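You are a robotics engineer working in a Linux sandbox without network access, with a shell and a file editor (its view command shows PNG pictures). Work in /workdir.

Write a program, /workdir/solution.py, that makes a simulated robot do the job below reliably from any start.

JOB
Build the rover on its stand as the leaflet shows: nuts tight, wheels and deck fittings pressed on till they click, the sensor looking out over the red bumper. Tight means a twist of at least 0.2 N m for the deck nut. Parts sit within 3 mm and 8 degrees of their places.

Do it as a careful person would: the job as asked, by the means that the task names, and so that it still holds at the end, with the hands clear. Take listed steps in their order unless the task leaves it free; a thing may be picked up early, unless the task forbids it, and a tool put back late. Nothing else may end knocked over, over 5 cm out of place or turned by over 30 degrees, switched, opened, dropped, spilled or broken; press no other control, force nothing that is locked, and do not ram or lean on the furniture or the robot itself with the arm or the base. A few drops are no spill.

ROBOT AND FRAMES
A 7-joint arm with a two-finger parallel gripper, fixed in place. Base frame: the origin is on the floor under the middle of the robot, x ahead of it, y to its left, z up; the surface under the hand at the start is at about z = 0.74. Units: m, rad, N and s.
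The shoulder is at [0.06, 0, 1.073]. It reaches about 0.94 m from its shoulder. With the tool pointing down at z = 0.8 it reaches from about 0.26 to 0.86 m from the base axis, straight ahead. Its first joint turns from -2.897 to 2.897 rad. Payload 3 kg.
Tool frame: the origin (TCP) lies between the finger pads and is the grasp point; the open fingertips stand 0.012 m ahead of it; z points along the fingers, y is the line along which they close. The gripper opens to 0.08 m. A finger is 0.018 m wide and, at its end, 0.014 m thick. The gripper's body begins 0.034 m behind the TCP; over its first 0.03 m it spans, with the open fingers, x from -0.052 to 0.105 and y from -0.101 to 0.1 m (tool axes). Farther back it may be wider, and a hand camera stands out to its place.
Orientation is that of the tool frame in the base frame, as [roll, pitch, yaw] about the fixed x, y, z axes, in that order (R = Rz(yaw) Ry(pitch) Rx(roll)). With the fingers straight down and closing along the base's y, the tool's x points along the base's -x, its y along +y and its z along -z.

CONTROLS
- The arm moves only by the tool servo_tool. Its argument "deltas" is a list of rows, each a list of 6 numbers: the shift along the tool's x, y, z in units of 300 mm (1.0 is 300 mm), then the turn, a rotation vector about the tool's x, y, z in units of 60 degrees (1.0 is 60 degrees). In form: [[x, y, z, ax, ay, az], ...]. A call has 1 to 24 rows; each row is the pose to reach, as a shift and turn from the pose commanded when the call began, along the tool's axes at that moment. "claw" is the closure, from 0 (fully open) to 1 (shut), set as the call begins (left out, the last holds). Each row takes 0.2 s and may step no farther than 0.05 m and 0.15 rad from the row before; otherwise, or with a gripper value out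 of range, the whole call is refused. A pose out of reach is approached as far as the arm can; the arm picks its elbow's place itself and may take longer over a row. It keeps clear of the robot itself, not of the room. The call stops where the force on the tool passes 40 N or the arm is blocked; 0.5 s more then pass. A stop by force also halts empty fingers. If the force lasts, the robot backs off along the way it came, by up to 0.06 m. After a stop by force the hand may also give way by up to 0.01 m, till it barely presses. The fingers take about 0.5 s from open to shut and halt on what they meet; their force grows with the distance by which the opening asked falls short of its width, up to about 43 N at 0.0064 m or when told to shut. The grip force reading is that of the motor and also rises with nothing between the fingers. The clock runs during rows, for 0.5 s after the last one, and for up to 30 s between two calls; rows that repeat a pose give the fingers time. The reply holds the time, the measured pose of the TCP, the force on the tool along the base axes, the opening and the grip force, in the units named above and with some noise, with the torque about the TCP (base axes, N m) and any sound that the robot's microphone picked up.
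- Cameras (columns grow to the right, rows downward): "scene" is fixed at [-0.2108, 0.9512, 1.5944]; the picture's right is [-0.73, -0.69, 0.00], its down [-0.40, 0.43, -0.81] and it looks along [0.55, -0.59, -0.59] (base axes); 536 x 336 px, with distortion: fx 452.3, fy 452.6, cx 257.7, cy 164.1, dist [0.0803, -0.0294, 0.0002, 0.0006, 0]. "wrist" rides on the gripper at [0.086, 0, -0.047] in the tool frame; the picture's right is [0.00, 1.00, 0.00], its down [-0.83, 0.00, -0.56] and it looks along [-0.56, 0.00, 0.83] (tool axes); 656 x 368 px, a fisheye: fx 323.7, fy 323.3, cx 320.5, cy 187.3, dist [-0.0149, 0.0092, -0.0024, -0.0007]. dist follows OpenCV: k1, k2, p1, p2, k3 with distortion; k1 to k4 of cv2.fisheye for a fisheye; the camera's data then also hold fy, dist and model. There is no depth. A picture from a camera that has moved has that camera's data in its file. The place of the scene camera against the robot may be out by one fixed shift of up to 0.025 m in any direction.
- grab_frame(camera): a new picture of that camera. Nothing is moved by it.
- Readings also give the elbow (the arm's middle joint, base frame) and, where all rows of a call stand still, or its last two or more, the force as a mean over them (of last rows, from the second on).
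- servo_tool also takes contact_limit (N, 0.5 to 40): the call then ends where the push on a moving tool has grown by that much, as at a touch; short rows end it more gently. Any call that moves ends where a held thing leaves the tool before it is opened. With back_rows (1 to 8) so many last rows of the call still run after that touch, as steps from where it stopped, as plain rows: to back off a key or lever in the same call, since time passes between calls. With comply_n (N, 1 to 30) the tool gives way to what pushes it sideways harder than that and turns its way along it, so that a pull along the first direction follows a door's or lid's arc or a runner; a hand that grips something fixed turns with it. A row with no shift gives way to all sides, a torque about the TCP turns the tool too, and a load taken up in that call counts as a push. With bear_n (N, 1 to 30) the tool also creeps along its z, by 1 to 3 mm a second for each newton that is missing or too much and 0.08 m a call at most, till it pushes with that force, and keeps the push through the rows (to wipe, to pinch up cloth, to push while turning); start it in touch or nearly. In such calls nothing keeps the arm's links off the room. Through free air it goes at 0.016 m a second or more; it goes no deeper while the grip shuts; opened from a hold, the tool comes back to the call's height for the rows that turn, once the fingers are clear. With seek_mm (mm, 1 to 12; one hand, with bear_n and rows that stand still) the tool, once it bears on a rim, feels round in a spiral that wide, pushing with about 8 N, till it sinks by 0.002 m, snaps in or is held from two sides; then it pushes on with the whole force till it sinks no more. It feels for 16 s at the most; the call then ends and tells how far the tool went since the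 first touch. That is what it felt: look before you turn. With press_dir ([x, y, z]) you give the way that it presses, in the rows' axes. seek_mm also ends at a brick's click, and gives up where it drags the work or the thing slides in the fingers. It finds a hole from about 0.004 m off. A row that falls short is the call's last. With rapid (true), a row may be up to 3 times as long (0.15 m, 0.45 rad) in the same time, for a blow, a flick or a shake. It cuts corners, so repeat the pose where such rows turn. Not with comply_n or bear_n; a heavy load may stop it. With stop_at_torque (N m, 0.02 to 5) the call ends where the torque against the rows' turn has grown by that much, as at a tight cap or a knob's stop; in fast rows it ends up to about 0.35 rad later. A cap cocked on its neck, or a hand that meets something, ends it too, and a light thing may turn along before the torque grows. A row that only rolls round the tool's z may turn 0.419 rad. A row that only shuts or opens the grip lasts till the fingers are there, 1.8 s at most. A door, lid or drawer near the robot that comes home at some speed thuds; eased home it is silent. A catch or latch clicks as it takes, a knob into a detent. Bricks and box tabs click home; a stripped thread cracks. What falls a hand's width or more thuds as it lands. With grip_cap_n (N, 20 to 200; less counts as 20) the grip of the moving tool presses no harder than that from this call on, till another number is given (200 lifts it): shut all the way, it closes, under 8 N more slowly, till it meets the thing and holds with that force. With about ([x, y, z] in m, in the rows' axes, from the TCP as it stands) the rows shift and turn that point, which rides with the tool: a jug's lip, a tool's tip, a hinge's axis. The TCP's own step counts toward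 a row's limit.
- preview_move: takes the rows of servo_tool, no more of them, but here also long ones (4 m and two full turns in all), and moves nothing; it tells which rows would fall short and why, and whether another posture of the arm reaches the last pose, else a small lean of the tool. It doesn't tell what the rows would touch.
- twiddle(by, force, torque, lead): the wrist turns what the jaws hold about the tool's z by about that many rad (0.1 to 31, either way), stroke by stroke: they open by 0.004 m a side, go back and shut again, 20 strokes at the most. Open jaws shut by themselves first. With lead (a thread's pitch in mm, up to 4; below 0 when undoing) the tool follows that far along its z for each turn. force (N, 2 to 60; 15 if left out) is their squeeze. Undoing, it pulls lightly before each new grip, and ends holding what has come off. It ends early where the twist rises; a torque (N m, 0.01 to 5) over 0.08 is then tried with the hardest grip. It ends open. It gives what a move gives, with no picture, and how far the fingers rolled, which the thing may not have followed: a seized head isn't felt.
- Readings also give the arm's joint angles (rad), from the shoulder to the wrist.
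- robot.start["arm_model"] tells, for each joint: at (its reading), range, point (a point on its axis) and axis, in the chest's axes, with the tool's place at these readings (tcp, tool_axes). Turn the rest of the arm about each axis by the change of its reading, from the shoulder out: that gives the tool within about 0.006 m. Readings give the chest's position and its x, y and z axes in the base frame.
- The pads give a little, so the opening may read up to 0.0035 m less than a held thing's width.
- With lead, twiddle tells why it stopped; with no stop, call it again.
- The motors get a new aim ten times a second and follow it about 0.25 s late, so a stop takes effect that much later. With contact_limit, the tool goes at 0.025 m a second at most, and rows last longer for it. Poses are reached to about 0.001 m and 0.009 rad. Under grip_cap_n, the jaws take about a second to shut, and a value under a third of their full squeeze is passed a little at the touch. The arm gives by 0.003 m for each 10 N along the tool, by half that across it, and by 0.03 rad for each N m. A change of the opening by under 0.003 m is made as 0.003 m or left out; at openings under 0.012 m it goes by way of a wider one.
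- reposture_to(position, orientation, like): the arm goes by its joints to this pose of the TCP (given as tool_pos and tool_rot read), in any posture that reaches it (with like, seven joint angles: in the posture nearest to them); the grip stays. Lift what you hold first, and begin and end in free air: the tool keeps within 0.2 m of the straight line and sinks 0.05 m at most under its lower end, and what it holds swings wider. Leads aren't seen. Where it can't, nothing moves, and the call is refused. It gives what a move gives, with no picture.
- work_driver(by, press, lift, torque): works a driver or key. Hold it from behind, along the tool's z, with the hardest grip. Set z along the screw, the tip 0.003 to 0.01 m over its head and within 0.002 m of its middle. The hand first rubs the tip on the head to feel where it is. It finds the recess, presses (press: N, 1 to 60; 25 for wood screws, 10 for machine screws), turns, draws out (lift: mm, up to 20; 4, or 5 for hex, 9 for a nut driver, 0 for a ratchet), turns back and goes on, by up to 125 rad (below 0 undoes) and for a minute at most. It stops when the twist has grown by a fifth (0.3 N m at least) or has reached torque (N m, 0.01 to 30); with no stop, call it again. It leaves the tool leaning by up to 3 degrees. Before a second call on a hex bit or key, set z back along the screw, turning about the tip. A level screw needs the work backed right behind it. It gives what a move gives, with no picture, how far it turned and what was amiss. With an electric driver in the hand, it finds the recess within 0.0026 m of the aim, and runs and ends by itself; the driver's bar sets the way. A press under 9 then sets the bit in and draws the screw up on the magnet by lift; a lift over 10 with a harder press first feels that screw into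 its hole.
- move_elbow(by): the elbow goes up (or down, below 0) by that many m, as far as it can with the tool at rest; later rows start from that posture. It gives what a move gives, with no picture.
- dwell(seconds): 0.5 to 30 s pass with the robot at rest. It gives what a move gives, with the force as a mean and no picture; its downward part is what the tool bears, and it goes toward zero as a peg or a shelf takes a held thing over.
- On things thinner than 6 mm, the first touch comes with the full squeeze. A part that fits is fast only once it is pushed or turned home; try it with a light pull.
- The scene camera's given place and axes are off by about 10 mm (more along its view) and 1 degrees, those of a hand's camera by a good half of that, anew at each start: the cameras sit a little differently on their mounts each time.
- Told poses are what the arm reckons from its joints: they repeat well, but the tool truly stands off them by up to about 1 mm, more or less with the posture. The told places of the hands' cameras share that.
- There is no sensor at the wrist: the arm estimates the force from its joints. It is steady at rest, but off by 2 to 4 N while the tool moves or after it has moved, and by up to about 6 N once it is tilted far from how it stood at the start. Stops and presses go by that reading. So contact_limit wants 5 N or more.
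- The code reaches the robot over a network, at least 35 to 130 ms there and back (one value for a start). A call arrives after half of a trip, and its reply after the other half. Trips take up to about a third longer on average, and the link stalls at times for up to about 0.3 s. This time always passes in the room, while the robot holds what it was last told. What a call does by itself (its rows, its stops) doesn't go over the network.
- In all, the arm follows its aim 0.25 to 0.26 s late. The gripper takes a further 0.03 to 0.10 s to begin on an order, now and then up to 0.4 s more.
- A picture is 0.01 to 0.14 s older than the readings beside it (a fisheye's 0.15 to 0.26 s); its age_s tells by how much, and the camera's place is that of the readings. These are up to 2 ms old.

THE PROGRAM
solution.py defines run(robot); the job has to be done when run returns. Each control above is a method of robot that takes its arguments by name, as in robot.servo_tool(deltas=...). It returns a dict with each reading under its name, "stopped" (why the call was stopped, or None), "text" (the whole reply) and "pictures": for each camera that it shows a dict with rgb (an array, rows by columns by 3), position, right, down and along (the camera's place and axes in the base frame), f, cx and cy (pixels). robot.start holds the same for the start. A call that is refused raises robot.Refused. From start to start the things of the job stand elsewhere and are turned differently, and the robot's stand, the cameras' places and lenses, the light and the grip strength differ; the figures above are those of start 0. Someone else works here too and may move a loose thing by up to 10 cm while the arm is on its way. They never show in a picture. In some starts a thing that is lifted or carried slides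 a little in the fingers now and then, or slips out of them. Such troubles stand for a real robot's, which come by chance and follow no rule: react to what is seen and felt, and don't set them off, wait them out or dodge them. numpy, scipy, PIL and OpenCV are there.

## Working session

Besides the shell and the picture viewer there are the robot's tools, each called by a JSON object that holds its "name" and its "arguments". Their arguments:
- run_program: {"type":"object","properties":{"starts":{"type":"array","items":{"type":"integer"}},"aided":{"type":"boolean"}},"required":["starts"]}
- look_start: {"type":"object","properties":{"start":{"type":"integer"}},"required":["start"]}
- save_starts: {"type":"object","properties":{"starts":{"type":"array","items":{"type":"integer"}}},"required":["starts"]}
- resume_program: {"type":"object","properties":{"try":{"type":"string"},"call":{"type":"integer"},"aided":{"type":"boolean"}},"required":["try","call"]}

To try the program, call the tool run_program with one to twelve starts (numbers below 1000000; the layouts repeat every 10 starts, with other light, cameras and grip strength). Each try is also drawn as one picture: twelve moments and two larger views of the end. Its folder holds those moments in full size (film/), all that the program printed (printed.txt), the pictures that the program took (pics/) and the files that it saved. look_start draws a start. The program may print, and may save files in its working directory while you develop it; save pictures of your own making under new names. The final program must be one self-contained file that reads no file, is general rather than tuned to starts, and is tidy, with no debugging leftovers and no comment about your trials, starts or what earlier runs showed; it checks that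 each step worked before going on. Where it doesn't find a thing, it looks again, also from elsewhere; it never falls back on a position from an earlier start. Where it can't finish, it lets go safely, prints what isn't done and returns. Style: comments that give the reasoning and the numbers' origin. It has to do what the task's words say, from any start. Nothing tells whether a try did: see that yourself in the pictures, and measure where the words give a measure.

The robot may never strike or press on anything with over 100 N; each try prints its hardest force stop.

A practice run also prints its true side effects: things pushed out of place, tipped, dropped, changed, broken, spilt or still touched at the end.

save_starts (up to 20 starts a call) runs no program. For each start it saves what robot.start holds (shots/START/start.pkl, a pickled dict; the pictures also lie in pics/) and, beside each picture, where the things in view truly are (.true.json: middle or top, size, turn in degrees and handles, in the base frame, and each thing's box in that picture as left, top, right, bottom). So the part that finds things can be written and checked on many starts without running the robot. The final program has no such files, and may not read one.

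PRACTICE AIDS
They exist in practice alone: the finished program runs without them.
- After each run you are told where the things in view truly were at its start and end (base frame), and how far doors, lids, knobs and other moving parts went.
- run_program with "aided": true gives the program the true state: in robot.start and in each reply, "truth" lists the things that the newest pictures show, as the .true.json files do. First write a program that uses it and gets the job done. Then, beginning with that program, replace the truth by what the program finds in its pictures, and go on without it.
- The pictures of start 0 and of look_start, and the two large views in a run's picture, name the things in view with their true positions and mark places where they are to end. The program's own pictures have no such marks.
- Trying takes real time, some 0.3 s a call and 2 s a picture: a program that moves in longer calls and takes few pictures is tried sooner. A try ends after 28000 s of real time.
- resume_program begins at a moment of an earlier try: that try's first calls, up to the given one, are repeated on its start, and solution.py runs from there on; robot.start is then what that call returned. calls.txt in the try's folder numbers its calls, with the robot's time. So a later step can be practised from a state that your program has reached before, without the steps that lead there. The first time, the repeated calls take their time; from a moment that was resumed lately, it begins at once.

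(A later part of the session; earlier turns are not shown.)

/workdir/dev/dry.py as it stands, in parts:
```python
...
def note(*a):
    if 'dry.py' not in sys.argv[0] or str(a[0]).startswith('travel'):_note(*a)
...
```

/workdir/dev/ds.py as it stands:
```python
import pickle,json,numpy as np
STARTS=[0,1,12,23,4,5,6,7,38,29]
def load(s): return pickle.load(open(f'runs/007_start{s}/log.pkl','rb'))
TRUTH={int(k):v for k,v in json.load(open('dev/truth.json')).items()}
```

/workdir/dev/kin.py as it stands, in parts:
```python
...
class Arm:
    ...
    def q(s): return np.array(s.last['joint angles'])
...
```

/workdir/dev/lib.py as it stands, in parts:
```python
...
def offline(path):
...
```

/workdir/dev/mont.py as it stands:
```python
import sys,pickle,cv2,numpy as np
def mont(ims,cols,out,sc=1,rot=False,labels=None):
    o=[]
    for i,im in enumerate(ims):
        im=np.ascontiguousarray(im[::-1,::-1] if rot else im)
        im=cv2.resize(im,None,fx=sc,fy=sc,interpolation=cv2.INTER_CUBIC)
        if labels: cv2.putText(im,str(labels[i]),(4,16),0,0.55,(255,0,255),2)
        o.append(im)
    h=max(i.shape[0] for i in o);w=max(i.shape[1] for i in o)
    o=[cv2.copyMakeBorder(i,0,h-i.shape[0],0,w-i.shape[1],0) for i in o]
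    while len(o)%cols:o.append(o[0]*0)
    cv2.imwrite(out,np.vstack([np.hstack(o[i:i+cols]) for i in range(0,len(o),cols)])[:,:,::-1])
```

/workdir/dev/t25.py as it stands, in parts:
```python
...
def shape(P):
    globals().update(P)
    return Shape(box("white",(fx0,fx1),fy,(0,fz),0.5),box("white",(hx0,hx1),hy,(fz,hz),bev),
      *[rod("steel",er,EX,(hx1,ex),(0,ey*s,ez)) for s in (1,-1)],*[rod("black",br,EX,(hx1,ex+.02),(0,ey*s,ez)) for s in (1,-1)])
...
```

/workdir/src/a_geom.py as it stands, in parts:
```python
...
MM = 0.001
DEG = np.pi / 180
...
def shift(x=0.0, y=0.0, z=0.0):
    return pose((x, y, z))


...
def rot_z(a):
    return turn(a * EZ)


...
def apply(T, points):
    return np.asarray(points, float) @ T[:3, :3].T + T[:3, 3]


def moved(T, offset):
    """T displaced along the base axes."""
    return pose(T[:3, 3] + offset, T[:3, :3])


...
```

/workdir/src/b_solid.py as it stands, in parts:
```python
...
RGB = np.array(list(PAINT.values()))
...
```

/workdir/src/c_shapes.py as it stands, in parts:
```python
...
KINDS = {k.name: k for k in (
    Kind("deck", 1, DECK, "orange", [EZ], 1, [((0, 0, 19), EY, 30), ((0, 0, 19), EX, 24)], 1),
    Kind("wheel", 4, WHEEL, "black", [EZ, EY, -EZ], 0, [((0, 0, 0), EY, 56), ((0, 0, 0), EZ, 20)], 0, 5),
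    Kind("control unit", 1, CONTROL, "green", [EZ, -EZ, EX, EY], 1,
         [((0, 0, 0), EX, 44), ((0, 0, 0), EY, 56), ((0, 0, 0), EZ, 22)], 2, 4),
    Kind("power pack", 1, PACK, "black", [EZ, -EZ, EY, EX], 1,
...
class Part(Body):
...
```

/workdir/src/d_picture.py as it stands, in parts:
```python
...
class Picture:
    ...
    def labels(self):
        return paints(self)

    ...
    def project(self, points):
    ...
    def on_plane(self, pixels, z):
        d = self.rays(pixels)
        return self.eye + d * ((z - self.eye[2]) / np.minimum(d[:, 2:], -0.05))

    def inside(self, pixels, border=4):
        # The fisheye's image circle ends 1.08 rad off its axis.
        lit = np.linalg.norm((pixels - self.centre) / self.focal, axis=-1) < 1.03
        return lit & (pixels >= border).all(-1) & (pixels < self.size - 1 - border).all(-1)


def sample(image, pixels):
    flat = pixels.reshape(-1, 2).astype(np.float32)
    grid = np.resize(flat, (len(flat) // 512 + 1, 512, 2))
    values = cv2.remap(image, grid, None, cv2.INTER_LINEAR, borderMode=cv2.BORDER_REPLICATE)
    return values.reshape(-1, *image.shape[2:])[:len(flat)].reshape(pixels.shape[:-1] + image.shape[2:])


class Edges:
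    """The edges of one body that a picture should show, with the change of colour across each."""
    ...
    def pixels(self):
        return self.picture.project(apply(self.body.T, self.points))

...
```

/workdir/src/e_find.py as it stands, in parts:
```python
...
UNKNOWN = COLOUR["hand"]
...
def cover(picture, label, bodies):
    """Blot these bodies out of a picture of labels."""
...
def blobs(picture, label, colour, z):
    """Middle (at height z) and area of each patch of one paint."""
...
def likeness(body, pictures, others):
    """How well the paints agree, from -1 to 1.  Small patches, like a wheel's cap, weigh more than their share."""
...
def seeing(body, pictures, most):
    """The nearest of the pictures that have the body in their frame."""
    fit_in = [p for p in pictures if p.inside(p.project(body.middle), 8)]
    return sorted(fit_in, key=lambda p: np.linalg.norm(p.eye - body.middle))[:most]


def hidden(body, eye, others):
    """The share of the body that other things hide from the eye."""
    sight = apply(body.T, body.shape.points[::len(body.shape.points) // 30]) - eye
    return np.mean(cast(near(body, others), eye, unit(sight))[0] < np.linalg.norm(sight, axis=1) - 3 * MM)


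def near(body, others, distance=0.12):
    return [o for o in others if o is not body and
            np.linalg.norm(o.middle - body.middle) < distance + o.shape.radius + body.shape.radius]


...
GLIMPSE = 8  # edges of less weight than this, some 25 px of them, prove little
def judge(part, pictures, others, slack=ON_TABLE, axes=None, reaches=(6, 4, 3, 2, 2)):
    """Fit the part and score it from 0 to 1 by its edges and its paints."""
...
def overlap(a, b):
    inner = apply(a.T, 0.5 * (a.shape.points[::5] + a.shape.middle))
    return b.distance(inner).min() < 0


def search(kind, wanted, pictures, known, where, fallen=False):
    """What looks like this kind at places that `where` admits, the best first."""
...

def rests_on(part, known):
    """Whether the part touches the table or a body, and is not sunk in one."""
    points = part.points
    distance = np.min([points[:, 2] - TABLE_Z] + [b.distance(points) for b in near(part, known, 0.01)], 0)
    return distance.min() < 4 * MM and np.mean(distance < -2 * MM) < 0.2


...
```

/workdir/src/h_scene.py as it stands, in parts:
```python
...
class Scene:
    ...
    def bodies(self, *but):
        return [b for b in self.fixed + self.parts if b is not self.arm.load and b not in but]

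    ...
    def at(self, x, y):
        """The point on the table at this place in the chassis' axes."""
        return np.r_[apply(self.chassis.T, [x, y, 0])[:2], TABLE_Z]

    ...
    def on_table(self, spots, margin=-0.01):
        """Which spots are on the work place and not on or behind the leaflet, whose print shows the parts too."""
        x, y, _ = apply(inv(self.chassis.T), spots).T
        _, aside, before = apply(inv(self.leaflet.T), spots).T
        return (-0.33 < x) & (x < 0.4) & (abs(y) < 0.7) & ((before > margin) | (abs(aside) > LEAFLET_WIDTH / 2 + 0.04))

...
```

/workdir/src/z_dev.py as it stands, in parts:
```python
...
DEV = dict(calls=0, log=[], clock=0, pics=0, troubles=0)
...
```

```bash
cd /workdir; cat src/i_job.py src/j_job.py
```

```text
# ---------------------------------------------------------------------------
# Handling one part
# ---------------------------------------------------------------------------
# How well the camera places a part between the pads, in the tool's axes.
IN_HAND = np.array([1.2 * MM, 0.8 * MM, 1 * MM, 0.3 * DEG, 2 * DEG, 0.3 * DEG])
TOUCH = 7  # N: just above the noise of the force reading


class Hand:
    def __init__(self, arm, scene):
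        self.arm, self.scene = arm, scene
        self.grasp = self.origin = None  # how the part in the fingers was taken, and where it lay

    def take(self, part, grasp, planner):
        """Returns False, with the part untouched, if a close look calls for a new plan."""
        arm, scene, name = self.arm, self.scene, part.kind.name
        before = part.T
        part.failed.append(before @ grasp.hold)  # till it has worked
        arm.travel(before @ grasp.hold @ shift(z=-planner.hover), scene.room(), grasp.opening)
        if not scene.confirm(part, [arm.picture()]):
            raise Trouble(f"the {name} is not where it was")
        tool = part.T @ grasp.hold
        distance, angle = gap(before @ grasp.hold, tool)
        if distance > 5 * MM or angle > 8 * DEG or planner.entry(tool, grasp.opening) < 0.5 * GAP:
            part.failed.pop()
            return False
        for limit in (TOUCH, TOUCH + 3):  # a single touch may be the reading's noise
            if arm.line(tool, 0.005, contact_limit=limit) or gap(arm.T, tool)[0] < 3 * MM:
                break
        else:
            self.withdraw()
            raise Trouble(f"the fingers met something on their way round the {name}")
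        error = inv(tool) @ arm.T
        arm.grip(0)
        note("gripped", name, arm.opening, grasp.width, mm(error), arm.force, "lean", lean(tool) / DEG)  #D
        if not grasp.least - 4 * MM < arm.opening < grasp.width + 2.5 * MM:
            arm.grip(grasp.opening)
            self.withdraw()
            raise Trouble(f"the {name} is not squarely in the fingers")
        # The pads centre the part and square it up; only the arm's error along them stays.
        arm.load, arm.hold = part, grasp.hold @ shift(error[0, 3], 0, error[2, 3]) @ rot_y(rotvec(error)[1])
        self.grasp, self.origin = grasp, arm.T @ inv(arm.hold)
        if not arm.rows([moved(arm.T, step) for step in grasp.exit]) and arm.reading["stopped"] or not self.holding():
            raise Trouble(f"the {name} did not come along")
        part.failed.pop()
        return True

    def holding(self):
        return self.arm.opening > self.grasp.least - 5 * MM

    def withdraw(self):
        self.arm.line(self.arm.T @ shift(z=-HOVER))

    def release(self, spare):
        """Open by this much more than the part's width, and draw the hand back."""
        self.arm.load = None
        self.arm.grip(self.arm.opening + spare + 2 * MM)  # the opening reads up to 2 mm short
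        self.withdraw()

    def check_hold(self, picture):
        """See whether the part has slid down between the pads, and allow for that."""
        arm, part = self.arm, self.arm.load
        others, trials = near(part, self.scene.bodies()), []
        for drop in np.array([0, 3, 5, 7, 9, 11]) * MM:
            seen = Part(part.kind, moved(part.T, -drop * EZ))
            trials.append((fit(seen, [picture], others, IN_HAND, arm.T, (4, 3, 2, 2))[0], (part.middle - seen.middle)[2]))
        share, drop = max(trials)
        note("in hand", part.kind.name, trials[0][0], share, drop / MM, arm.opening, truly(arm.load, arm.T))  #D
        if share > 0.42 and drop > 2.2 * MM:  # a chance match stays under 0.4; the camera is good to 2 mm
            note("SLID")  #D
            part.T = moved(part.T, -drop * EZ)
            arm.hold = inv(part.T) @ arm.T

    def put(self, T, steps=(0.033 * EZ, 0.012 * EZ)):
        """Set the part down at T, coming in by these steps.  It may hang up to 12 mm lower than it was taken."""
        arm, part = self.arm, self.arm.load
        arm.travel(moved(T @ arm.hold, steps[0]), self.scene.room())
        tool = T @ arm.hold
        if arm.rows([moved(tool, step) for step in steps], contact_limit=TOUCH + 3):
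            arm.line(moved(tool, -0.008 * EZ), 0.003, contact_limit=TOUCH)
        note("put", part.kind.name, mm(inv(T) @ part.T))  #D
        if not self.holding():
            raise Trouble(f"the {part.kind.name} has slipped out")
        if gap(arm.T, tool)[0] > 0.012 and T is not self.origin:
            arm.line(moved(arm.T, 0.03 * EZ))
            raise Trouble(f"something is where the {part.kind.name} was to be set down")
        arm.line(moved(arm.T, 0.7 * MM * EZ))  # so that it does not spring when it is let go
        part.T, part.vouched = T, False
        self.release(self.grasp.opening - self.grasp.width if T is self.origin else 2 * RELEASE)

    def put_back(self):
        self.put(self.origin, self.grasp.exit[::-1])

    def install(self, seat, goal):
        """Fit the part in the hand; goal is its pose on the seat, in the chassis' frame."""
        arm, scene = self.arm, self.scene
        part, chassis, name = arm.load, scene.chassis, arm.load.kind.name
        way = chassis.T[:3, :3] @ seat.way

        def tool(short):
            return moved(chassis.T @ goal @ arm.hold, -way * short)

        def short():
            return (tool(0)[:3, 3] - arm.T[:3, 3]) @ way

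        def engaged():
            """Past the rim, no shorter than a slide between the pads explains, and within the rover's play of the axis."""
            return short() < min(seat.entry - 3 * MM, 12 * MM) and gap(tool(short()), arm.T)[0] < 3.5 * MM

        def home():
            note("   short", short() / MM, mm(inv(tool(short())) @ arm.T))  #D
            if not self.holding():
                raise Trouble(f"the {name} has slipped out")
            return "snap" in arm.heard if seat.clicks else short() < seat.loose + 2 * MM

        def bear(force, **options):
            arm.rows([arm.T] * 3, bear_n=force, press_dir=[float(v) for v in way @ arm.T[:3, :3]], **options)

        arm.travel(tool(seat.entry + 0.025), scene.room())
        picture = arm.picture()
        self.check_hold(picture)
        scene.refit_rover([picture])
        arm.heard, seat.tries = "", seat.tries + 1
        if arm.line(tool(seat.entry + 0.011)) and self.holding():
            arm.line(tool(-0.006), 0.003, contact_limit=10)
        # On the rim the hand feels for the hole.  Push fits catch 3 mm before home, and take up to 30 N.
        if not home() and not seat.clicks:
            bear(12)
        if not home() and (short() > 3.5 * MM or not seat.clicks):
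            bear(25 if seat.clicks else 12, seek_mm=4 if seat.tries == 1 else 6)
        for force in (18, 28, 38) * seat.clicks:
            if not home() and engaged():
                arm.line(tool(-0.016), 0.002, contact_limit=force)
        done = home()
        self.ease(way)
        # A push fit that has gone part of the way on is not pulled off again: the rover would come with it.
        if not done and not engaged():
            arm.line(moved(arm.T, -way * (seat.entry + 0.025 - short())))
            raise Trouble(f"the {name} did not find its seat")
        self.finish(seat, part, chassis.T @ goal, None if done else short())

    def ease(self, way):
        """Take the push off.  The arm gives 0.3 mm for each N."""
        if -self.arm.force @ way > 6:
            self.arm.line(moved(self.arm.T, way * (self.arm.force @ way) * 0.35 * MM))

    def rescue(self, seat, part, home, tool, width):
        """Finish a part that lies on its own seat.  At home, `tool` would hold it across this width."""
        arm = self.arm
        arm.travel(tool @ shift(z=-HOVER), self.scene.room(), width + 2 * RELEASE)
        if seat.loose:
            arm.line(moved(tool, (part.T[2, 3] - home[2, 3]) * EZ), 0.005, contact_limit=TOUCH + 3)
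            arm.grip(0)
        self.finish(seat, part, home, (home - part.T)[:3, 3] @ self.scene.chassis.T[:3, :3] @ seat.way)

    def finish(self, seat, part, home, short):
        """Screw or press home a part that is this short of it (None: it clicked), leave it, and check that it sits."""
        arm, scene = self.arm, self.scene
        part.fitted, seat.part = True, part
        try:
            if seat.loose:
                self.screw(home[:3, 3])
            if arm.load or seat.loose:
                self.release(RELEASE)
            part.T = home
            if not (short is None or self.press(seat, short) if seat.clicks else scene.seated(part)):
                raise Trouble(f"the {part.kind.name} does not sit on its seat")
        except Trouble:
            seat.part = arm.load = None
            scene.parts.remove(part)
            raise
        if part.kind.name in ("nut", "wheel"):  # these turn or shove the rover in its stand
            scene.refit_rover(scene.views(scene.chassis.middle, CLOSE, (0,)))

    def press(self, seat, short):
        """Push a part home with the tips of the shut fingers.  Returns whether it clicked or was home already."""
        arm, part = self.arm, seat.part
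        way = self.scene.chassis.T[:3, :3] @ seat.way
        if not self.scene.seated(part, -way * max(short, 0)):
            return False
        back = part.T[:3, 3] + way * (part.points - part.T[:3, 3]).dot(way).min()
        # On a wheel's cap it is the edge of the fingertips that bears, so the hand leans out by 11 degrees.
        tool = frame(0.2 * way - EZ, way * np.sign(arm.T[:3, 0] @ way) if abs(way[2]) < 0.5 else arm.T[:3, 0], back)
        tool = tool @ shift(-9 * MM * round(tool[:3, 0] @ way), 0, -12 * MM)
        start = moved(tool, -way * (seat.entry + 0.01))
        arm.travel(start, self.scene.room(), 0)
        arm.heard = ""
        for force in (20, 38):
            if "snap" not in arm.heard:
                arm.line(moved(tool, 0.016 * way), 0.002, contact_limit=force)
        self.ease(way)
        short = (tool[:3, 3] - arm.T[:3, 3]) @ way
        note("pressed", short / MM, arm.heard)  #D
        arm.line(start)
        return "snap" in arm.heard or -3 * MM < short < 1 * MM

    def screw(self, axis):
        """Run the nut down its thread (1 mm pitch, about 40 rad) and tighten it to well over 0.2 N m."""
        arm = self.arm
        arm.load = None
        arm.grip(arm.opening + 9 * MM)
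        arm.line(frame(-EZ, arm.T[:3, 0], np.r_[axis[:2], arm.T[2, 3]]))
        for call in range(6):  # the wrist gets about 17 rad done in a call
            risen = "stopped" in arm.call("twiddle", by=31, force=20, torque=0.45, lead=1)["text"]
            if (risen or call >= 2) and self.tight():
                return
        print("The twist of a nut could not be felt to rise; it was turned till the pads slipped.")

    def tight(self):
        """Whether the nut, tried slowly with the hardest grip, stands up to 0.22 N m within 0.15 rad."""
        arm = self.arm
        arm.rows([arm.T @ rot_z(-0.14 * k) for k in range(1, 6)])
        arm.rows([arm.T @ rot_z(0.1 * k) for k in range(1, 3)])  # takes up the joint's own friction
        arm.grip(0)
        arm.rows([arm.T @ rot_z(0.015 * k) for k in range(1, 11)], stop_at_torque=0.22)
        tight = "torque grew" in arm.reading["text"]
        arm.grip(arm.opening + 9 * MM)
        return tight


# ---------------------------------------------------------------------------
# The job
# ---------------------------------------------------------------------------
class Stuck(Exception):
    """Trying again would not help."""


class Job:
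    def __init__(self, robot):
        self.arm = Arm(robot)
        self.scene = Scene(self.arm)
        self.hand = Hand(self.arm, self.scene)
        self.steps = seats()
        self.spot = None  # where to look after a trouble, if not where the hand is
        self.baffled = 0  # how often in a row no plan was found

    def free_seats(self, kind=None):
        return [seat for step in self.steps for seat in step if kind in (None, seat.kind) and not seat.part]

    def planner(self, part, bodies=None, targets=None):
        scene = self.scene
        bodies = scene.bodies(part) if bodies is None else bodies
        targets = targets or self.free_seats(part.kind)
        spots = free_spots(part, bodies + [scene.leaflet], scene.chassis.T, scene.table)
        return Planner(self.arm, part, bodies, scene.leaflet, scene.chassis.T, targets, spots, self.baffled > 0)

    def rescue(self, part):
        """Finish a part that has come down on a seat of its own."""
        chassis = self.scene.chassis.T
        for seat in self.free_seats(part.kind):
            offset = seat.T[:3, 3] - apply(inv(chassis), part.T[:3, 3])
            short = offset @ seat.way
            home = min((chassis @ seat.T @ S for S in part.kind.alike), key=lambda T: gap(T, part.T)[1])
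            if np.linalg.norm(offset - short * seat.way) < 2.5 * MM and gap(home, part.T)[1] < 12 * DEG and \
                    -3 * MM < short < (seat.entry - MM if seat.clicks else seat.loose + 2.5 * MM):
                planner = self.planner(part, targets=[seat])
                for grasp in filter(planner.seating, grasps(part.kind, home, (0,))):
                    note("RESCUE", part.kind.name, short / MM)  #D
                    self.hand.rescue(seat, part, home, planner.seating(grasp)[1], grasp.width)
                    return True
        return False

    def fit_directly(self, part):
        planner = self.planner(part)
        plan = planner.direct(part.T)
        if plan:
            grasp, seat, tool = plan
            goal = inv(self.scene.chassis.T) @ tool @ inv(grasp.hold)
            note("FIT", part.kind.name, part.middle, "cost", grasp.cost)  #D
            if self.hand.take(part, grasp, planner):
                self.hand.install(seat, goal)
        return bool(plan)

    def move(self, part):
        """Set the part down where, or the way up that, it is nearer to being fitted."""
        planner = self.planner(part)
        plan = planner.staged(part.T)
        if plan:
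            grasp, place = plan
            note("MOVE", part.kind.name, part.middle, "cost", grasp.cost, "to", place[:3, 3], place[2, :3])  #D
            if self.hand.take(part, grasp, planner):
                self.hand.put(place)
        return bool(plan)

    def make_room(self, part):
        """Move a loose neighbour that keeps the hand from the part."""
        scene = self.scene
        effort = self.planner(part).effort(part.T)
        for other in sorted(near(part, scene.loose(), 0.11), key=lambda p: np.linalg.norm(p.middle - part.middle)):
            if self.planner(part, scene.bodies(part, other)).effort(part.T) < effort - 0.3 and self.move(other):
                return True
        return False

    def threatened(self, part):
        """Whether the rover, as it grows, will come to be in the way of this part."""
        scene = self.scene
        if np.linalg.norm(part.middle - scene.chassis.middle) > 0.25 or part.cleared is part.T:
            return False
        number = next(i for i, step in enumerate(self.steps) if step[0].kind is part.kind)
        now = [b for b in scene.bodies() if b not in scene.loose()]
        coming = [Body(seat.kind.shape, scene.chassis.T @ seat.T)
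                  for step in self.steps[:number + 1] for seat in step if not seat.part]
        if self.planner(part, now + coming).effort(part.T) > self.planner(part, now).effort(part.T) + 3:
            return True
        part.cleared = part.T
        return False

    def advance(self, kind):
        """Fit one part of this kind, or bring one nearer to being fitted."""
        scene = self.scene
        if not scene.loose(kind):
            scene.sweep()
        own = scene.loose(kind)
        if not own:
            raise Stuck(f"a {kind.name} is nowhere to be seen")
        if any(map(self.rescue, own)):
            return
        first = [p for p in scene.loose() if self.threatened(p)]
        for action, parts in ((self.fit_directly, [p for p in first if p in own]), (self.move, first),
                              (self.make_room, first), (self.fit_directly, own), (self.move, own), (self.make_room, own)):
            if any(map(action, parts)):
                self.baffled = 0
                return
        self.spot, self.baffled = own[0].middle, self.baffled + 1
        note("BAFFLED", [(np.round(apply(inv(scene.chassis.T), p.middle) / MM), p.T[2, :3]) for p in own])  #D
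        raise (Trouble if self.baffled < 4 else Stuck)(f"there is no way to take a {kind.name}")

    def empty_hand(self):
        """Put back what the hand still holds.  Returns the place that it was at."""
        arm, hand = self.arm, self.hand
        spot = apply(arm.T, [0, 0, 0 if arm.load else HOVER])
        if arm.load:
            arm.grip(0)
            if hand.holding():
                hand.put_back()
            else:
                self.scene.parts.remove(arm.load)
                hand.release(RELEASE)  # the fingers may have shut on a stud
        return spot

    def do(self, step):
        """Carry out one step of the leaflet.  After a trouble, look the place over and go on from what is there."""
        troubled, self.baffled = False, 0
        for _ in range(16 + 6 * len(step)):
            if all(seat.part for seat in step):
                return
            try:
                if troubled:
                    spot = self.empty_hand()
                    self.scene.review(spot if self.spot is None else self.spot)
                troubled, self.spot = False, None
                self.advance(step[0].kind)
            except (Trouble, np.linalg.LinAlgError) as trouble:
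                print(f"Trying again, because {trouble}.")
                note("TROUBLE", trouble)  #D
                troubled = True
                DEV["troubles"] += 1  #D
                assert DEV["troubles"] < 45  #D
            checkpoint(self, step[0].kind.name)  #D
        if not all(seat.part for seat in step):
            raise Stuck(f"a {step[0].kind.name} could not be fitted")

    def stand_clear(self):
        arm, scene = self.arm, self.scene
        try:
            self.empty_hand()
        except Trouble:  # then set it down right here
            arm.line(moved(arm.T, (TABLE_Z - arm.T[2, 3]) * EZ), 0.005, contact_limit=TOUCH)
            self.hand.release(2 * RELEASE)
        if not (scene.chassis and scene.look(scene.chassis.middle, 0.3)):
            arm.line(moved(arm.T, HOVER * EZ))


def run(robot):
    job = Job(robot)
    try:
        job.scene.survey()
        checkpoint(job, "survey")  #D
        for step in job.steps:
            job.do(step)
    except (Trouble, Stuck) as reason:
        print(f"Giving up, because {reason}.")
    job.stand_clear()
    left = [seat.kind.name for seat in job.free_seats()]
    print("Not fitted: " + ", ".join(left) + "." if left else "The rover is built.")
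```

```bash
cd /workdir; cat src/z_dev.py; cat dev/t44.py; cat dev/lib.py; cat dev/brief.sh
```

```text
# ---- development hooks -----------------------------------------------------
import pickle, base64, zlib, traceback
np.set_printoptions(suppress=True, linewidth=200, precision=4)
SHAPES = dict(CHASSIS=CHASSIS, STAND=STAND, CRADLE=CRADLE, LEAFLET=LEAFLET)
DEV = dict(calls=0, log=[], clock=0, pics=0, troubles=0)


LOG = open("log.txt", "a") if "mont" not in dir() and "glob" not in dir() else None


def note(*a):
    print(f"[{DEV['calls']} t{DEV['clock']:.0f} c{time.process_time():.0f}]",
          *[round(float(x), 4) if isinstance(x, (float, np.floating)) else x for x in a], file=LOG, flush=True)


def mm(T):
    return f"{np.round(T[:3, 3] / MM, 2)} {np.round(rotvec(T) / DEG, 2)}"


class Spy:
    def __init__(self, robot):
        self._r, self.start, self.Refused = robot, dict(robot.start), robot.Refused

    def inject(self, k):
        job = DEV["job"]; arm = job.arm
        names = [f.name for f in traceback.extract_stack()]
        if not arm.load or "travel" not in names or "install" not in names or DEV.get("busy"):
            return None
        kind = arm.load.kind
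        if DEV.setdefault("drops", []).count(kind.name) >= (kind.count + 1) // 2 or RNG.random() > INJECT:
            return None
        at = [apply(arm.T, np.array(d[:3]) * 0.3) for d in k["deltas"]]
        c = [i for i, p in enumerate(at) if np.linalg.norm((p - job.scene.chassis.middle)[:2]) < 0.15]
        if not c or np.linalg.norm((at[0] - at[-1])[:2]) < 0.01:
            return None
        i = RNG.choice(c)
        DEV["busy"] = True; DEV["drops"].append(kind.name)
        self.servo_tool(deltas=k["deltas"][:i + 1])
        self.servo_tool(deltas=[[0.0] * 6] * 2, claw=closure(arm.opening + 0.006))
        r = dict(self.servo_tool(deltas=[[0.0] * 6], claw=1.0))
        DEV["busy"] = False
        note("## DROP", kind.name, "at", np.round(apply(inv(job.scene.chassis.T), at[i]) / MM))
        r["stopped"] = "the held thing left the tool"; r["text"] += "\nstopped: the held thing left the tool"
        return r

    def __getattr__(self, name):
        def call(**k):
            if INJECT and name == "servo_tool" and (r := self.inject(k)):
                return r
            DEV["calls"] += 1
            r = getattr(self._r, name)(**k)
            DEV["clock"] = r.get("clock", DEV["clock"])
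            if name == "grab_frame":
                DEV["pics"] += 1
                DEV["truth"] = r.get("truth")
                arm = DEV["job"].arm
                pickle.dump(dict(data=r["pictures"], truth=r.get("truth"), state=freeze(DEV["job"])),
                            open(f"p{DEV['calls']:04d}.pkl", "wb"))
            else:
                extra = [l for l in r["text"].split("\n") if l.split(":")[0] not in (
                    "clock", "tool_pos", "tool_rot", "force", "wrist_torque", "grip_width", "grasp_force", "joint angles",
                    "elbow", "chest position", "chest axes", "joints allow a turn about the tool's z of", "mean force")]
                o = " ".join(f"{a}={np.round(b, 3) if a != 'deltas' else len(b)}" for a, b in k.items())
                extra = [e for e in extra if not e.startswith("stops so far")]
                extra = [e.replace("the force on the tool changed by as much as was asked; the commanded pose now lies on the row's line, as far along as the tool got", "TOUCH") for e in extra]
                if extra or set(k) - {"deltas", "claw", "contact_limit", "seconds"}:
                    note("   ", name, o, "F", r["force"], "M", r["wrist_torque"], "w", r["grip_width"], extra)
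            return r
        return call


def freeze(job):
    sc, arm = job.scene, job.arm
    names = {id(v): k for k, v in SHAPES.items()}
    plain = lambda o: {k: v for k, v in vars(o).items() if k not in ("shape", "kind")}
    return dict(calls=DEV["calls"], mount=arm.mount, model=DEV["model"], table=sc.table,
                reading={k: v for k, v in arm.reading.items() if k not in ("pictures", "truth")},
                leaflet=sc.leaflet and sc.leaflet.T, fixed=[(names[id(b.shape)], b.T) for b in sc.fixed],
                parts=[(p.kind.name, plain(p)) for p in sc.parts],
                load=sc.parts.index(arm.load) if arm.load else None, hold=arm.hold,
                grasp=job.hand.grasp and vars(job.hand.grasp), origin=job.hand.origin,
                seats=[[sc.parts.index(z.part) if z.part in sc.parts else None for z in step] for step in job.steps])


def thaw(job, S):
    sc, arm = job.scene, job.arm
    DEV["calls"], arm.mount, sc.table = S["calls"], S["mount"], S["table"]
    sc.leaflet = None if S["leaflet"] is None else Body(LEAFLET, S["leaflet"])
    if S["fixed"]:
        sc.chassis = Part(ROVER, S["fixed"][0][1])
        sc.fixed = [sc.chassis] + [Body(SHAPES[n], T) for n, T in S["fixed"][1:]]
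    for n, v in S["parts"]:
        p = Part(KINDS[n], v["T"])
        vars(p).update(v)
        sc.parts.append(p)
    arm.load, arm.hold = None if S["load"] is None else sc.parts[S["load"]], S["hold"]
    if S.get("grasp"):
        job.hand.grasp, job.hand.origin = Grasp(0, 0, 0, 0), S["origin"]
        vars(job.hand.grasp).update(S["grasp"])
    for step, row in zip(job.steps, S["seats"]):
        for z, i in zip(step, row):
            z.part = None if i is None else sc.parts[i]


def checkpoint(job, what=""):
    job.arm.call("dwell", seconds=0.5)
    pickle.dump(freeze(job), open(f"s{DEV['calls']:04d}.pkl", "wb"))
    note("== CHECKPOINT", DEV["calls"], what)


def truly(body, frame=np.eye(4)):
    t = [t for t in DEV.get("truth") or [] if "centre" in t]
    if not t:
        return ""
    b = min(t, key=lambda t: np.linalg.norm(t["centre"] - body.middle))
    return f"truth {b['name']} off {np.round((body.middle - b['centre']) @ frame[:3, :3] / MM, 1)} yaw {b.get('yaw')} tilt {b.get('tilt')}"


INJECT = 0  #INJECT
RNG = np.random.default_rng()
STATE = None  #STATE
SCRIPT = None  #SCRIPT


def run(robot):
    spy = Spy(robot)
    S = STATE and pickle.loads(zlib.decompress(base64.b64decode(STATE)))
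    if S:
        spy.start = {**S["reading"], **{k: v for k, v in robot.start.items()}, **S["model"]}
    DEV["model"] = {k: spy.start[k] for k in ("arm_model", "chest position", "chest axes")}
    job = DEV["job"] = Job(spy)
    if S:
        thaw(job, S)
    try:
        if SCRIPT:
            exec(SCRIPT, {**globals(), "job": job, "arm": job.arm, "scene": job.scene})
        else:
            try:
                if not job.scene.chassis:
                    job.scene.survey()
                    checkpoint(job, "survey")
                for step in job.steps:
                    try:
                        job.do(step)
                    except Stuck as reason:
                        note("STUCK", reason); print("STUCK", reason)
                        if not INJECT or step[0].kind.name in ("deck",):
                            raise
                        k = step[0].kind; k.count -= sum(not z.part for z in step) - len(job.scene.loose(k))
                        if k.name == "motor":
                            job.steps[5][:] = [w for w, m in zip(job.steps[5], step) if m.part]
                        if k.name == "spacer":
                            job.steps[4][:] = [w for w, m in zip(job.steps[4], step) if m.part]
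            except (Trouble, Stuck) as reason:
                print("GIVING UP", reason)
                note("GIVING UP", reason)
            job.stand_clear()
            print("left:", [seat.kind.name for seat in job.free_seats()])
    except Exception:
        print(traceback.format_exc()[-600:])
        note(traceback.format_exc())
    note("end; pictures", DEV["pics"])
import sys; A=sys.argv[1:]; sys.argv=['x']
exec(open('dev/lib.py').read())
run,kn=A[:2]; spot=np.array(eval(A[2]))*MM
jobs=[offline(f'runs/{run}/p{int(n):04d}.pkl') for n in A[3:]]
job=jobs[-1];sc=job.scene;pics=[j.pic for j in jobs];kind=KINDS[kn];known=sc.bodies()+[sc.leaflet]
print('truth',[(np.round(apply(inv(sc.chassis.T),t['centre'])*1000),t['tilt']) for t in DEV['truth'] if kn.split()[-1] in t['name']])
print('model',[np.round(apply(inv(sc.chassis.T),p.middle)*1000) for p in sc.parts if p.kind is kind])
best=rummage(kind,pics,known,sc.around(apply(sc.chassis.T,spot),0.2))
print(best and (best.score,best.share,best.weight,apply(inv(sc.chassis.T),best.middle)/MM,best.T[2,:3]))
import sys,glob,pickle,json; sys.path.insert(0,'dev')
for f in sorted(glob.glob('src/[a-z]_*.py')): exec(compile(open(f).read(),f,'exec'))
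from mont import mont
from ds import *
np.set_printoptions(suppress=True,linewidth=170,precision=3)
def overlay(p,bodies,others=(),sc=4,pad=15,gain=120,found=True):
    E=[Edges(p,b,[o for o in list(bodies)+list(others) if o is not b]) for b in bodies]; E=[e for e in E if len(e.points)]
    U=p.project(np.vstack([apply(b.T,b.shape.points) for b in bodies]))
    lo=np.clip(U.min(0)-pad,0,p.size-20).astype(int);hi=np.clip(U.max(0)+pad,lo+20,p.size).astype(int)
    im=np.clip(p.rgb[lo[1]:hi[1],lo[0]:hi[0]]*gain,0,255).astype(np.uint8)
    im=cv2.resize(im,None,fx=sc,fy=sc,interpolation=cv2.INTER_CUBIC)
    for e in E:
        e.search(2); r=e.misfit()
        for u,w,s,m in zip(e.pixels(),e.weight,e.strength,r):
            c=(0,255,0) if s>0.3 and abs(m)<0.7 else (255,0,255)
            cv2.circle(im,tuple((((u-lo+0.5)*sc-0.5)*4).astype(int)),5 if w>0.3 else 2,c,-1,cv2.LINE_AA,2)
    return im
class Dummy:
    class Refused(Exception): pass
def offline(path):
    S=pickle.load(open(path,'rb')); P=S if 'state' in S else None
    if P: S=P['state']
    r=Dummy(); r.start={**S['reading'],**S['model']}
    job=Job(r); thaw(job,S); DEV['job']=job; DEV['model']=S['model']
    if P:
        DEV['truth']=P['truth']
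        job.pic=Picture(P['data']['wrist'],job.arm.mount,fingers(job.arm.T,job.arm.opening))
    return job
LOG=sys.stdout
#!/bin/bash
# compact view of a log
grep -vE "CHECKPOINT" $1 | awk '{k=$0; sub(/^\[[^]]*\]/,"",k); if (k!=p) print; p=k}' | sed -E 's/np.float64//g; s/servo_tool //; s/; the commanded pose is now the measured one//; s/ +/ /g; s/\[ /[/g' | cut -c1-${2:-190}
```

```bash
cd /workdir; export OMP_NUM_THREADS=1; cat > dev/t45.py <<'EOF'
import sys; A=sys.argv[1:]; sys.argv=['x']
exec(open('dev/lib.py').read())
run=A[0]; spot=np.array(eval(A[1]))*MM
ims=[]
for n in A[2:]:
    job=offline(f'runs/{run}/p{int(n):04d}.pkl'); p=job.pic; sc=job.scene
    u=p.project(apply(sc.chassis.T,spot)).astype(int)
    lo=np.clip(u-[60,45],0,p.size-[120,90]); hi=lo+[120,90]
    im=np.clip(p.rgb*150,0,255).astype(np.uint8); lab=np.clip(RGB[p.labels]*150,0,255).astype(np.uint8)
    for I in (im,lab): ims.append(cv2.resize(I[lo[1]:hi[1],lo[0]:hi[0]],None,fx=4,fy=4,interpolation=cv2.INTER_NEAREST))
rows=[np.vstack(ims[i:i+2]) for i in range(0,len(ims),2)]
cv2.imwrite('v/a.png',np.hstack(rows)[...,::-1])
EOF
python3 dev/t45.py 018_start123 "[-96,31,-43]" 279 281 284; ls runs/018_start123/*.pkl | head -40 | xargs -n1 basename | tr '\n' ' '; dev/brief.sh runs/018_start123/log.txt | head -50
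```

```text
p0265.pkl p0267.pkl p0269.pkl p0271.pkl p0273.pkl p0275.pkl p0277.pkl p0279.pkl p0281.pkl p0284.pkl p0286.pkl p0288.pkl p0290.pkl p0292.pkl p0294.pkl p0296.pkl p0298.pkl p0300.pkl p0302.pkl p0304.pkl p0306.pkl p0308.pkl p0310.pkl p0312.pkl p0314.pkl p0316.pkl p0318.pkl p0320.pkl p0323.pkl p0325.pkl p0327.pkl p0329.pkl p0331.pkl p0333.pkl p0335.pkl p0337.pkl p0339.pkl p0341.pkl p0343.pkl p0345.pkl [269 t626 c3] rover 0.7147 1129.1216 [0.34 0.07 0. ] [0. -0. -0.2] truth power pack off [-0.8 -0.5 6.8] yaw 135.0 tilt 0
[269 t626 c3] confirm sensor [0.7] 0.9328 [-0.03 0.09 -0.04] [0.48 -0.01 -0.04] truth drive motor off [76.8 -43.2 -53.7] yaw -135.0 tilt 90
[269 t626 c3] confirm spacer [0.63] 0.877 [-0.12 0.07 0.01] [0. 0. -1.04] truth spacer off [0.2 -0.1 0.6] yaw 75.0 tilt 0
[269 t626 c21] gather spacer [(0.33), (0.2), (0.19), (0.15), (0.15), (0.12)]
[271 t649 c21] close spacer [0.2283 0.7879 0.7478] 0.3328 [(0.13)]
[273 t653 c22] close spacer [0.256 0.3519 0.7478] 0.2046 []
[275 t657 c23] close spacer [0.0185 0.5555 0.7478] 0.1934 [(0.25), (0.21)]
[275 t657 c30] askew spacer ((0.11245878748674351), (0.16486789644598784), array([0.5779, 0.6493, 0.7496]))
[284 t686 c59] gather spacer [(0.18), (0.17), (0.15), (0.14), (0.12), (0.12), (0.11), (0.11), (0.1)]
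[286 t718 c60] close spacer [0.2496 0.2814 0.7478] 0.1832 []
[288 t720 c60] close spacer [0.2335 0.2742 0.7479] 0.1691 []
[290 t725 c61] close spacer [0.2257 0.7791 0.7478] 0.1533 [(0.12)]
[290 t725 c66] askew spacer ((0.20281859151436615), (0.3168110584095946), array([0.2502, 0.5141, 0.7513]))
[296 t743 c72] askew close 0.0768 0.1386 [248.11 512.34 754.22] [-67.11 -53.66 20.33] truth deck nut off [-12.8 30.4 7.3] yaw -157.0 tilt 0
[316 t782 c118] gather spacer [(0.24), (0.2), (0.16), (0.13), (0.12), (0.11)]
[318 t815 c118] close spacer [0.4742 0.1556 0.7478] 0.2355 []
[320 t820 c119] close spacer [0.5782 0.6422 0.7478] 0.1992 [(0.16)]
[323 t828 c120] close spacer [-0.3065 0.6678 0.7479] 0.1625 []
[323 t828 c124] askew spacer ((0.0), (0.040408590689579284), array([0.1113, 0.6722, 0.7452]))
[323 t828 c129] askew spacer ((0.03233617385685952), (0.09078181884316158), array([0.1779, 0.8391, 0.7509]))
[323 t828 c133] askew spacer ((0.0), (0.05291256236978487), array([0.6284, 0.2241, 0.7506]))
[323 t828 c136] askew spacer ((0.0), (0.045988831741182644), array([0.7505, 0.3696, 0.7461]))
[343 t876 c186] gather spacer [(0.2), (0.19), (0.16), (0.13), (0.11), (0.1)]
[345 t908 c186] close spacer [0.7398 0.2363 0.7479] 0.2001 []
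[347 t914 c187] close spacer [0.2458 0.5189 0.7478] 0.1855 [(0.15)]
[349 t918 c188] close spacer [0.4766 0.1582 0.7478] 0.1637 []
[349 t918 c190] askew spacer ((0.0), (0.13830170475221187), array([0.0982, 0.6732, 0.75 ]))
[349 t918 c195] askew spacer None
[349 t918 c199] askew spacer ((0.08004234778696662), (0.11586995188789508), array([0.4865, 0.1611, 0.7461]))
[349 t918 c202] askew spacer ((0.0), (0.07025559059432478), array([0.6243, 0.232 , 0.7466]))
[349 t918 c207] MOVE spacer [0.4672 0.7439 0.7516] cost 2.7192 to [0.2133 0.624 0.7515] [0. 0. 1.]
[351 t944 c208] confirm spacer [0.55] 0.8104 [0.2 0.34 0.04] [0.01 0.01 0.43] truth spacer off [0.4 0.2 0.6] yaw 75.0 tilt 0
[353 t949 c208] gripped spacer 0.0142 0.0148 [0.26 -0.55 -0.59] [0.06 -0.2 0.16] [0.2 0. -0.5] lean 25.0068
[357 t958 c209] deltas=7 contact_limit=7 F [0.5, -0.8, 0.8] M [0.03, -0.06, 0.12] w 0.0142 ['stopped in row 7: TOUCH']
[357 t958 c209] put spacer [0.33 0.7 -0.38] [0.19 -0.02 0.12]
[361 t962 c211] FIT spacer [0.2134 0.624 0.7515] cost 0.75
[363 t967 c211] confirm spacer [0.65] 0.8585 [-0.45 0.38 0.01] [0. 0. 11.03] truth spacer off [-0.1 0.4 0.5] yaw 80.0 tilt 0
[365 t972 c211] gripped spacer 0.0139 0.0148 [0.75 -0.46 0.13] [-0.09 0. -0.01] [0.3 0.3 -1.3] lean 0.0039
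[368 t978 c213] in hand spacer 0.725 0.725 -0.3717 0.0139 truth spacer off [-0.8 -0.5 0.5] yaw 6.0 tilt 0
[368 t978 c213] rover 0.5797 387.1367 [-0.28 -0.1 0. ] [0. 0. -0.03] truth power pack off [-0.7 -0.2 6.8] yaw 135.0 tilt 0
[370 t985 c213] deltas=19 contact_limit=10 F [0.6, -0.7, 2.2] M [-0.03, -0.16, 0.15] w 0.0139 ['stopped in row 19: TOUCH']
[370 t985 c213] short -0.0521 [-0.47 -0.95 -0. ] [0.09 -0.12 -0.14]
[373 t987 c213] seated spacer 0.7373 36.8756 [0.13 -0.48 0. ] [-0.42 -0.05 0. ] truth spacer off [-0.2 0.7 0.5] yaw 6.0 tilt 0
[394 t1021 c253] gather spacer [(0.23), (0.17), (0.13)]
[396 t1054 c254] close spacer [0.4797 0.1506 0.7478] 0.2328 []
[399 t1063 c254] close spacer [-0.3059 0.6645 0.7478] 0.1746 []
[402 t1071 c255] close spacer [0.5835 0.6459 0.7478] 0.131 [(0.14)]
[402 t1071 c260] askew spacer ((0.0), (0.031110111361201388), array([0.1059, 0.6731, 0.7459]))
[402 t1071 c266] askew spacer ((0.08318381042535174), (0.15041661223425637), array([0.1774, 0.8418, 0.7493]))
[402 t1071 c270] askew spacer ((0.0292388103419959), (0.0475460136319407), array([0.4832, 0.455 , 0.7461]))
```

View /workdir/v/a.png

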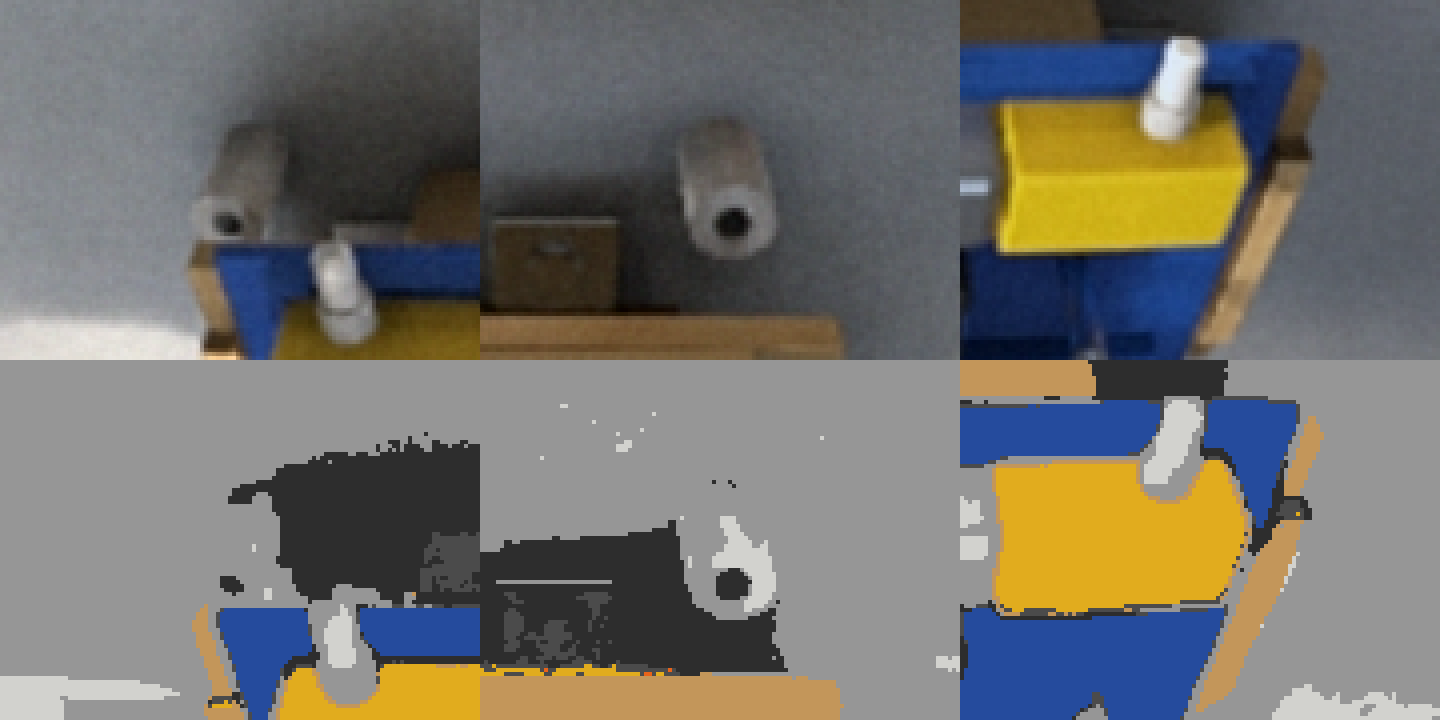

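```bash
cd /workdir; export OMP_NUM_THREADS=1; cat > dev/t46.py <<'EOF'
import sys; A=sys.argv[1:]; sys.argv=['x']
exec(open('dev/lib.py').read())
jobs=[offline(f'runs/018_start123/p{n:04d}.pkl') for n in (277,279,281,284)]
job=jobs[-1];sc=job.scene;pics=[j.pic for j in jobs];kind=KINDS['spacer'];known=sc.bodies()+[sc.leaflet]
c=apply(sc.chassis.T,np.array([-96,31,-43])*MM)
for sub in ([0],[1],[2],[3],[1,2],[0,1,2],[0,1,2,3]):
    part=Part(kind,shift(*c[:2])@kind.rests[0])
    P=[pics[i] for i in sub]
    judge(part,P,known); print(sub,round(part.score,2),round(part.share,2),round(part.weight,1),round(likeness(part,P,near(part,known)),2),(part.middle-c)/MM, [round(hidden(part,p.eye,known),2) for p in P])
print([np.linalg.norm(p.eye-c).round(3) for p in pics],[pics.index(p) for p in seeing(part,pics,3)])
p=pics[2]; label=cover(p,p.labels.copy(),known)
print([(np.round((s-c)/MM),a/kind.shape.radius**2) for s,a in blobs(p,label,kind.key,0.7515) if np.linalg.norm(s-c)<0.04])
t=time.time()
r=search(kind,1,pics,known,lambda s:np.linalg.norm(s-c)<0.04,True); print([(round(q.score,2),round(q.share,2),np.round((q.middle-c)/MM)) for q in r],time.time()-t)
print(sc.on_table(c))
EOF
python3 dev/t46.py
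```

```text
[0] 0.0 0.0 0 0.0 [0.    0.    0.039] [np.float64(1.0)]
[1] 0.0 0.66 18.9 -0.42 [0.642 1.001 0.038] [np.float64(0.03)]
[2] 0.28 0.82 28.6 0.34 [-0.129 -0.228  0.043] [np.float64(0.0)]
[3] 0.0 0.0 0 0.0 [0.    0.    0.039] [np.float64(1.0)]
[1, 2] 0.0 0.7 48.1 -0.01 [-0.045 -0.005  0.163] [np.float64(0.03), np.float64(0.0)]
[0, 1, 2] 0.0 0.7 48.1 -0.01 [-0.045 -0.005  0.163] [np.float64(1.0), np.float64(0.03), np.float64(0.0)]
[0, 1, 2, 3] 0.0 0.7 48.1 -0.01 [-0.045 -0.005  0.163] [np.float64(1.0), np.float64(0.03), np.float64(0.0), np.float64(1.0)]
[np.float64(0.372), np.float64(0.266), np.float64(0.23), np.float64(0.31)] [2, 1, 3]
[(array([ 0., -7.,  0.]), np.float64(0.5067415486319858))]
[] 0.2903783321380615
True
```

```bash
cd /workdir; export OMP_NUM_THREADS=1; python3 - <<'EOF'
s=open('src/e_find.py').read()
new='''def trace(kind, pictures, known, spots):
    """Look for a part by its outline alone, within 25 mm of these spots on the table.

    That finds a white part in deep shade, where it is as grey as the table.  The best is returned, or None."""
    poses = [rot_z(a * DEG) @ rest for rest in kind.rests for a in range(0, 360, 15)
             if kind.fold or a < (180 if abs(rest[2, 2]) < 0.5 else 15)]
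    trials = []
    for picture in pictures:
        light = np.log(cv2.GaussianBlur(picture.rgb.mean(2), (0, 0), 1) + 0.05)
        slope = np.dstack(np.gradient(light)[::-1]) * (cover(picture, picture.labels.copy(), known) != UNKNOWN)[..., None]
        for spot in spots:
            reach = 0.025 * picture.focal[0] / np.linalg.norm(spot - picture.eye)
            steps = np.arange(-reach, reach, 1.5)
            shifts = np.stack(np.meshgrid(steps, steps), -1).reshape(-1, 1, 2)
            for T in poses if picture.inside(picture.project(spot)) else ():
                part = Part(kind, shift(*spot[:2]) @ T)
                edges = Edges(picture, part, [])
                if len(edges.points):
                    # An edge counts in full from 4 % of the brightness a pixel on; what runs across it counts against it.
                    g = sample(slope, edges.pixels() + shifts)
                    across, along = (np.abs((g * n).sum(2)) for n in (edges.normal, edges.normal[:, ::-1] * [1, -1]))
                    score = np.clip((across - along) / 0.04, -1, 1) @ edges.weight / (edges.weight.sum() + GLIMPSE)
                    middle = picture.on_plane(picture.project(part.middle) + shifts[score.argmax()], part.middle[2])[0]
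                    trials.append((score.max(), Part(kind, moved(part.T, middle - part.middle))))
    parts = [part for _, part in sorted(trials, key=lambda t: -t[0])[:20]]
    for part in parts:
        judge(part, pictures, known)
    note("trace", [(round(t[0], 2), round(t[1].share, 2), round(t[1].weight), np.round(t[1].middle, 3)) for t in sorted(trials, key=lambda t: -t[0])[:20:3]])  #D
    parts = [p for p in parts if p.weight > 2 * GLIMPSE and not any(overlap(p, o) for o in near(p, known, 0))]
    return max(parts, key=lambda p: p.share, default=None)


def rests_on('''
s=s.replace('def rests_on(',new,1)
open('src/e_find.py','w').write(s)
EOF
cat > dev/t47.py <<'EOF'
import sys; A=sys.argv[1:]; sys.argv=['x']
exec(open('dev/lib.py').read())
jobs=[offline(f'runs/{A[0]}/p{int(n):04d}.pkl') for n in A[2:]]
job=jobs[-1];sc=job.scene;pics=[j.pic for j in jobs];kind=KINDS[A[1]];known=sc.bodies()+[sc.leaflet]
print('truth',[(np.round(t['centre'],3),t['tilt']) for t in DEV['truth'] if A[1].split()[-1] in t['name']])
spots=[sc.at(x,y) for x in np.arange(-0.14,0.15,0.04) for y in np.arange(-0.12,0.13,0.04) if abs(x)>0.07 or abs(y)>0.03]
t=time.time(); p=trace(kind,pics,known,spots); print(p and (p.share,p.weight,p.score,p.middle,p.T[2,:3]),time.time()-t)
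EOF
python3 dev/t47.py 018_start123 spacer 277 279 281 284;  python3 dev/t47.py 018_start123 spacer 277  284; python3 dev/t47.py 018_start123 sensor 277 279 281 284
```

```text
truth [(array([0.467, 0.744, 0.751]), 0)]
[284 t0 c38] trace [(np.float64(0.71), np.float64(0.71), 48, array([0.495, 0.566, 0.752])), (np.float64(0.44), np.float64(0.27), 32, array([0.495, 0.564, 0.748])), (np.float64(0.41), np.float64(0.25), 28, array([0.484, 0.547, 0.748])), (np.float64(0.39), np.float64(0.32), 20, array([0.481, 0.548, 0.748])), (np.float64(0.39), np.float64(0.71), 48, array([0.495, 0.566, 0.752])), (np.float64(0.38), np.float64(0.23), 21, array([0.494, 0.558, 0.748])), (np.float64(0.38), np.float64(0.26), 19, array([0.495, 0.561, 0.748]))]
(np.float64(0.7096270824404968), np.float64(48.19816255452442), np.float64(0.0), array([0.495, 0.566, 0.752]), array([-0., -0.,  1.])) 36.05759048461914
truth [(array([0.467, 0.744, 0.751]), 0)]
[284 t0 c19] trace [(np.float64(0.43), np.float64(0.04), 22, array([0.235, 0.549, 0.748])), (np.float64(0.38), np.float64(0.1), 40, array([0.278, 0.487, 0.748])), (np.float64(0.35), np.float64(0.25), 25, array([0.282, 0.46 , 0.748])), (np.float64(0.35), np.float64(0.22), 11, array([0.283, 0.489, 0.748])), (np.float64(0.34), np.float64(0.19), 27, array([0.228, 0.548, 0.748])), (np.float64(0.33), np.float64(0.07), 57, array([0.242, 0.531, 0.752])), (np.float64(0.32), np.float64(0.07), 39, array([0.283, 0.49 , 0.748]))]
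(np.float64(0.28319172468990855), np.float64(22.03084999360593), np.float64(0.15116627752866413), array([0.281, 0.46 , 0.748]), array([ 0.,  1., -0.])) 17.7712185382843
Still running in the background as job /tmp/bash_jobs.1000/e97fbc9e45c4 (pid 8146).
```

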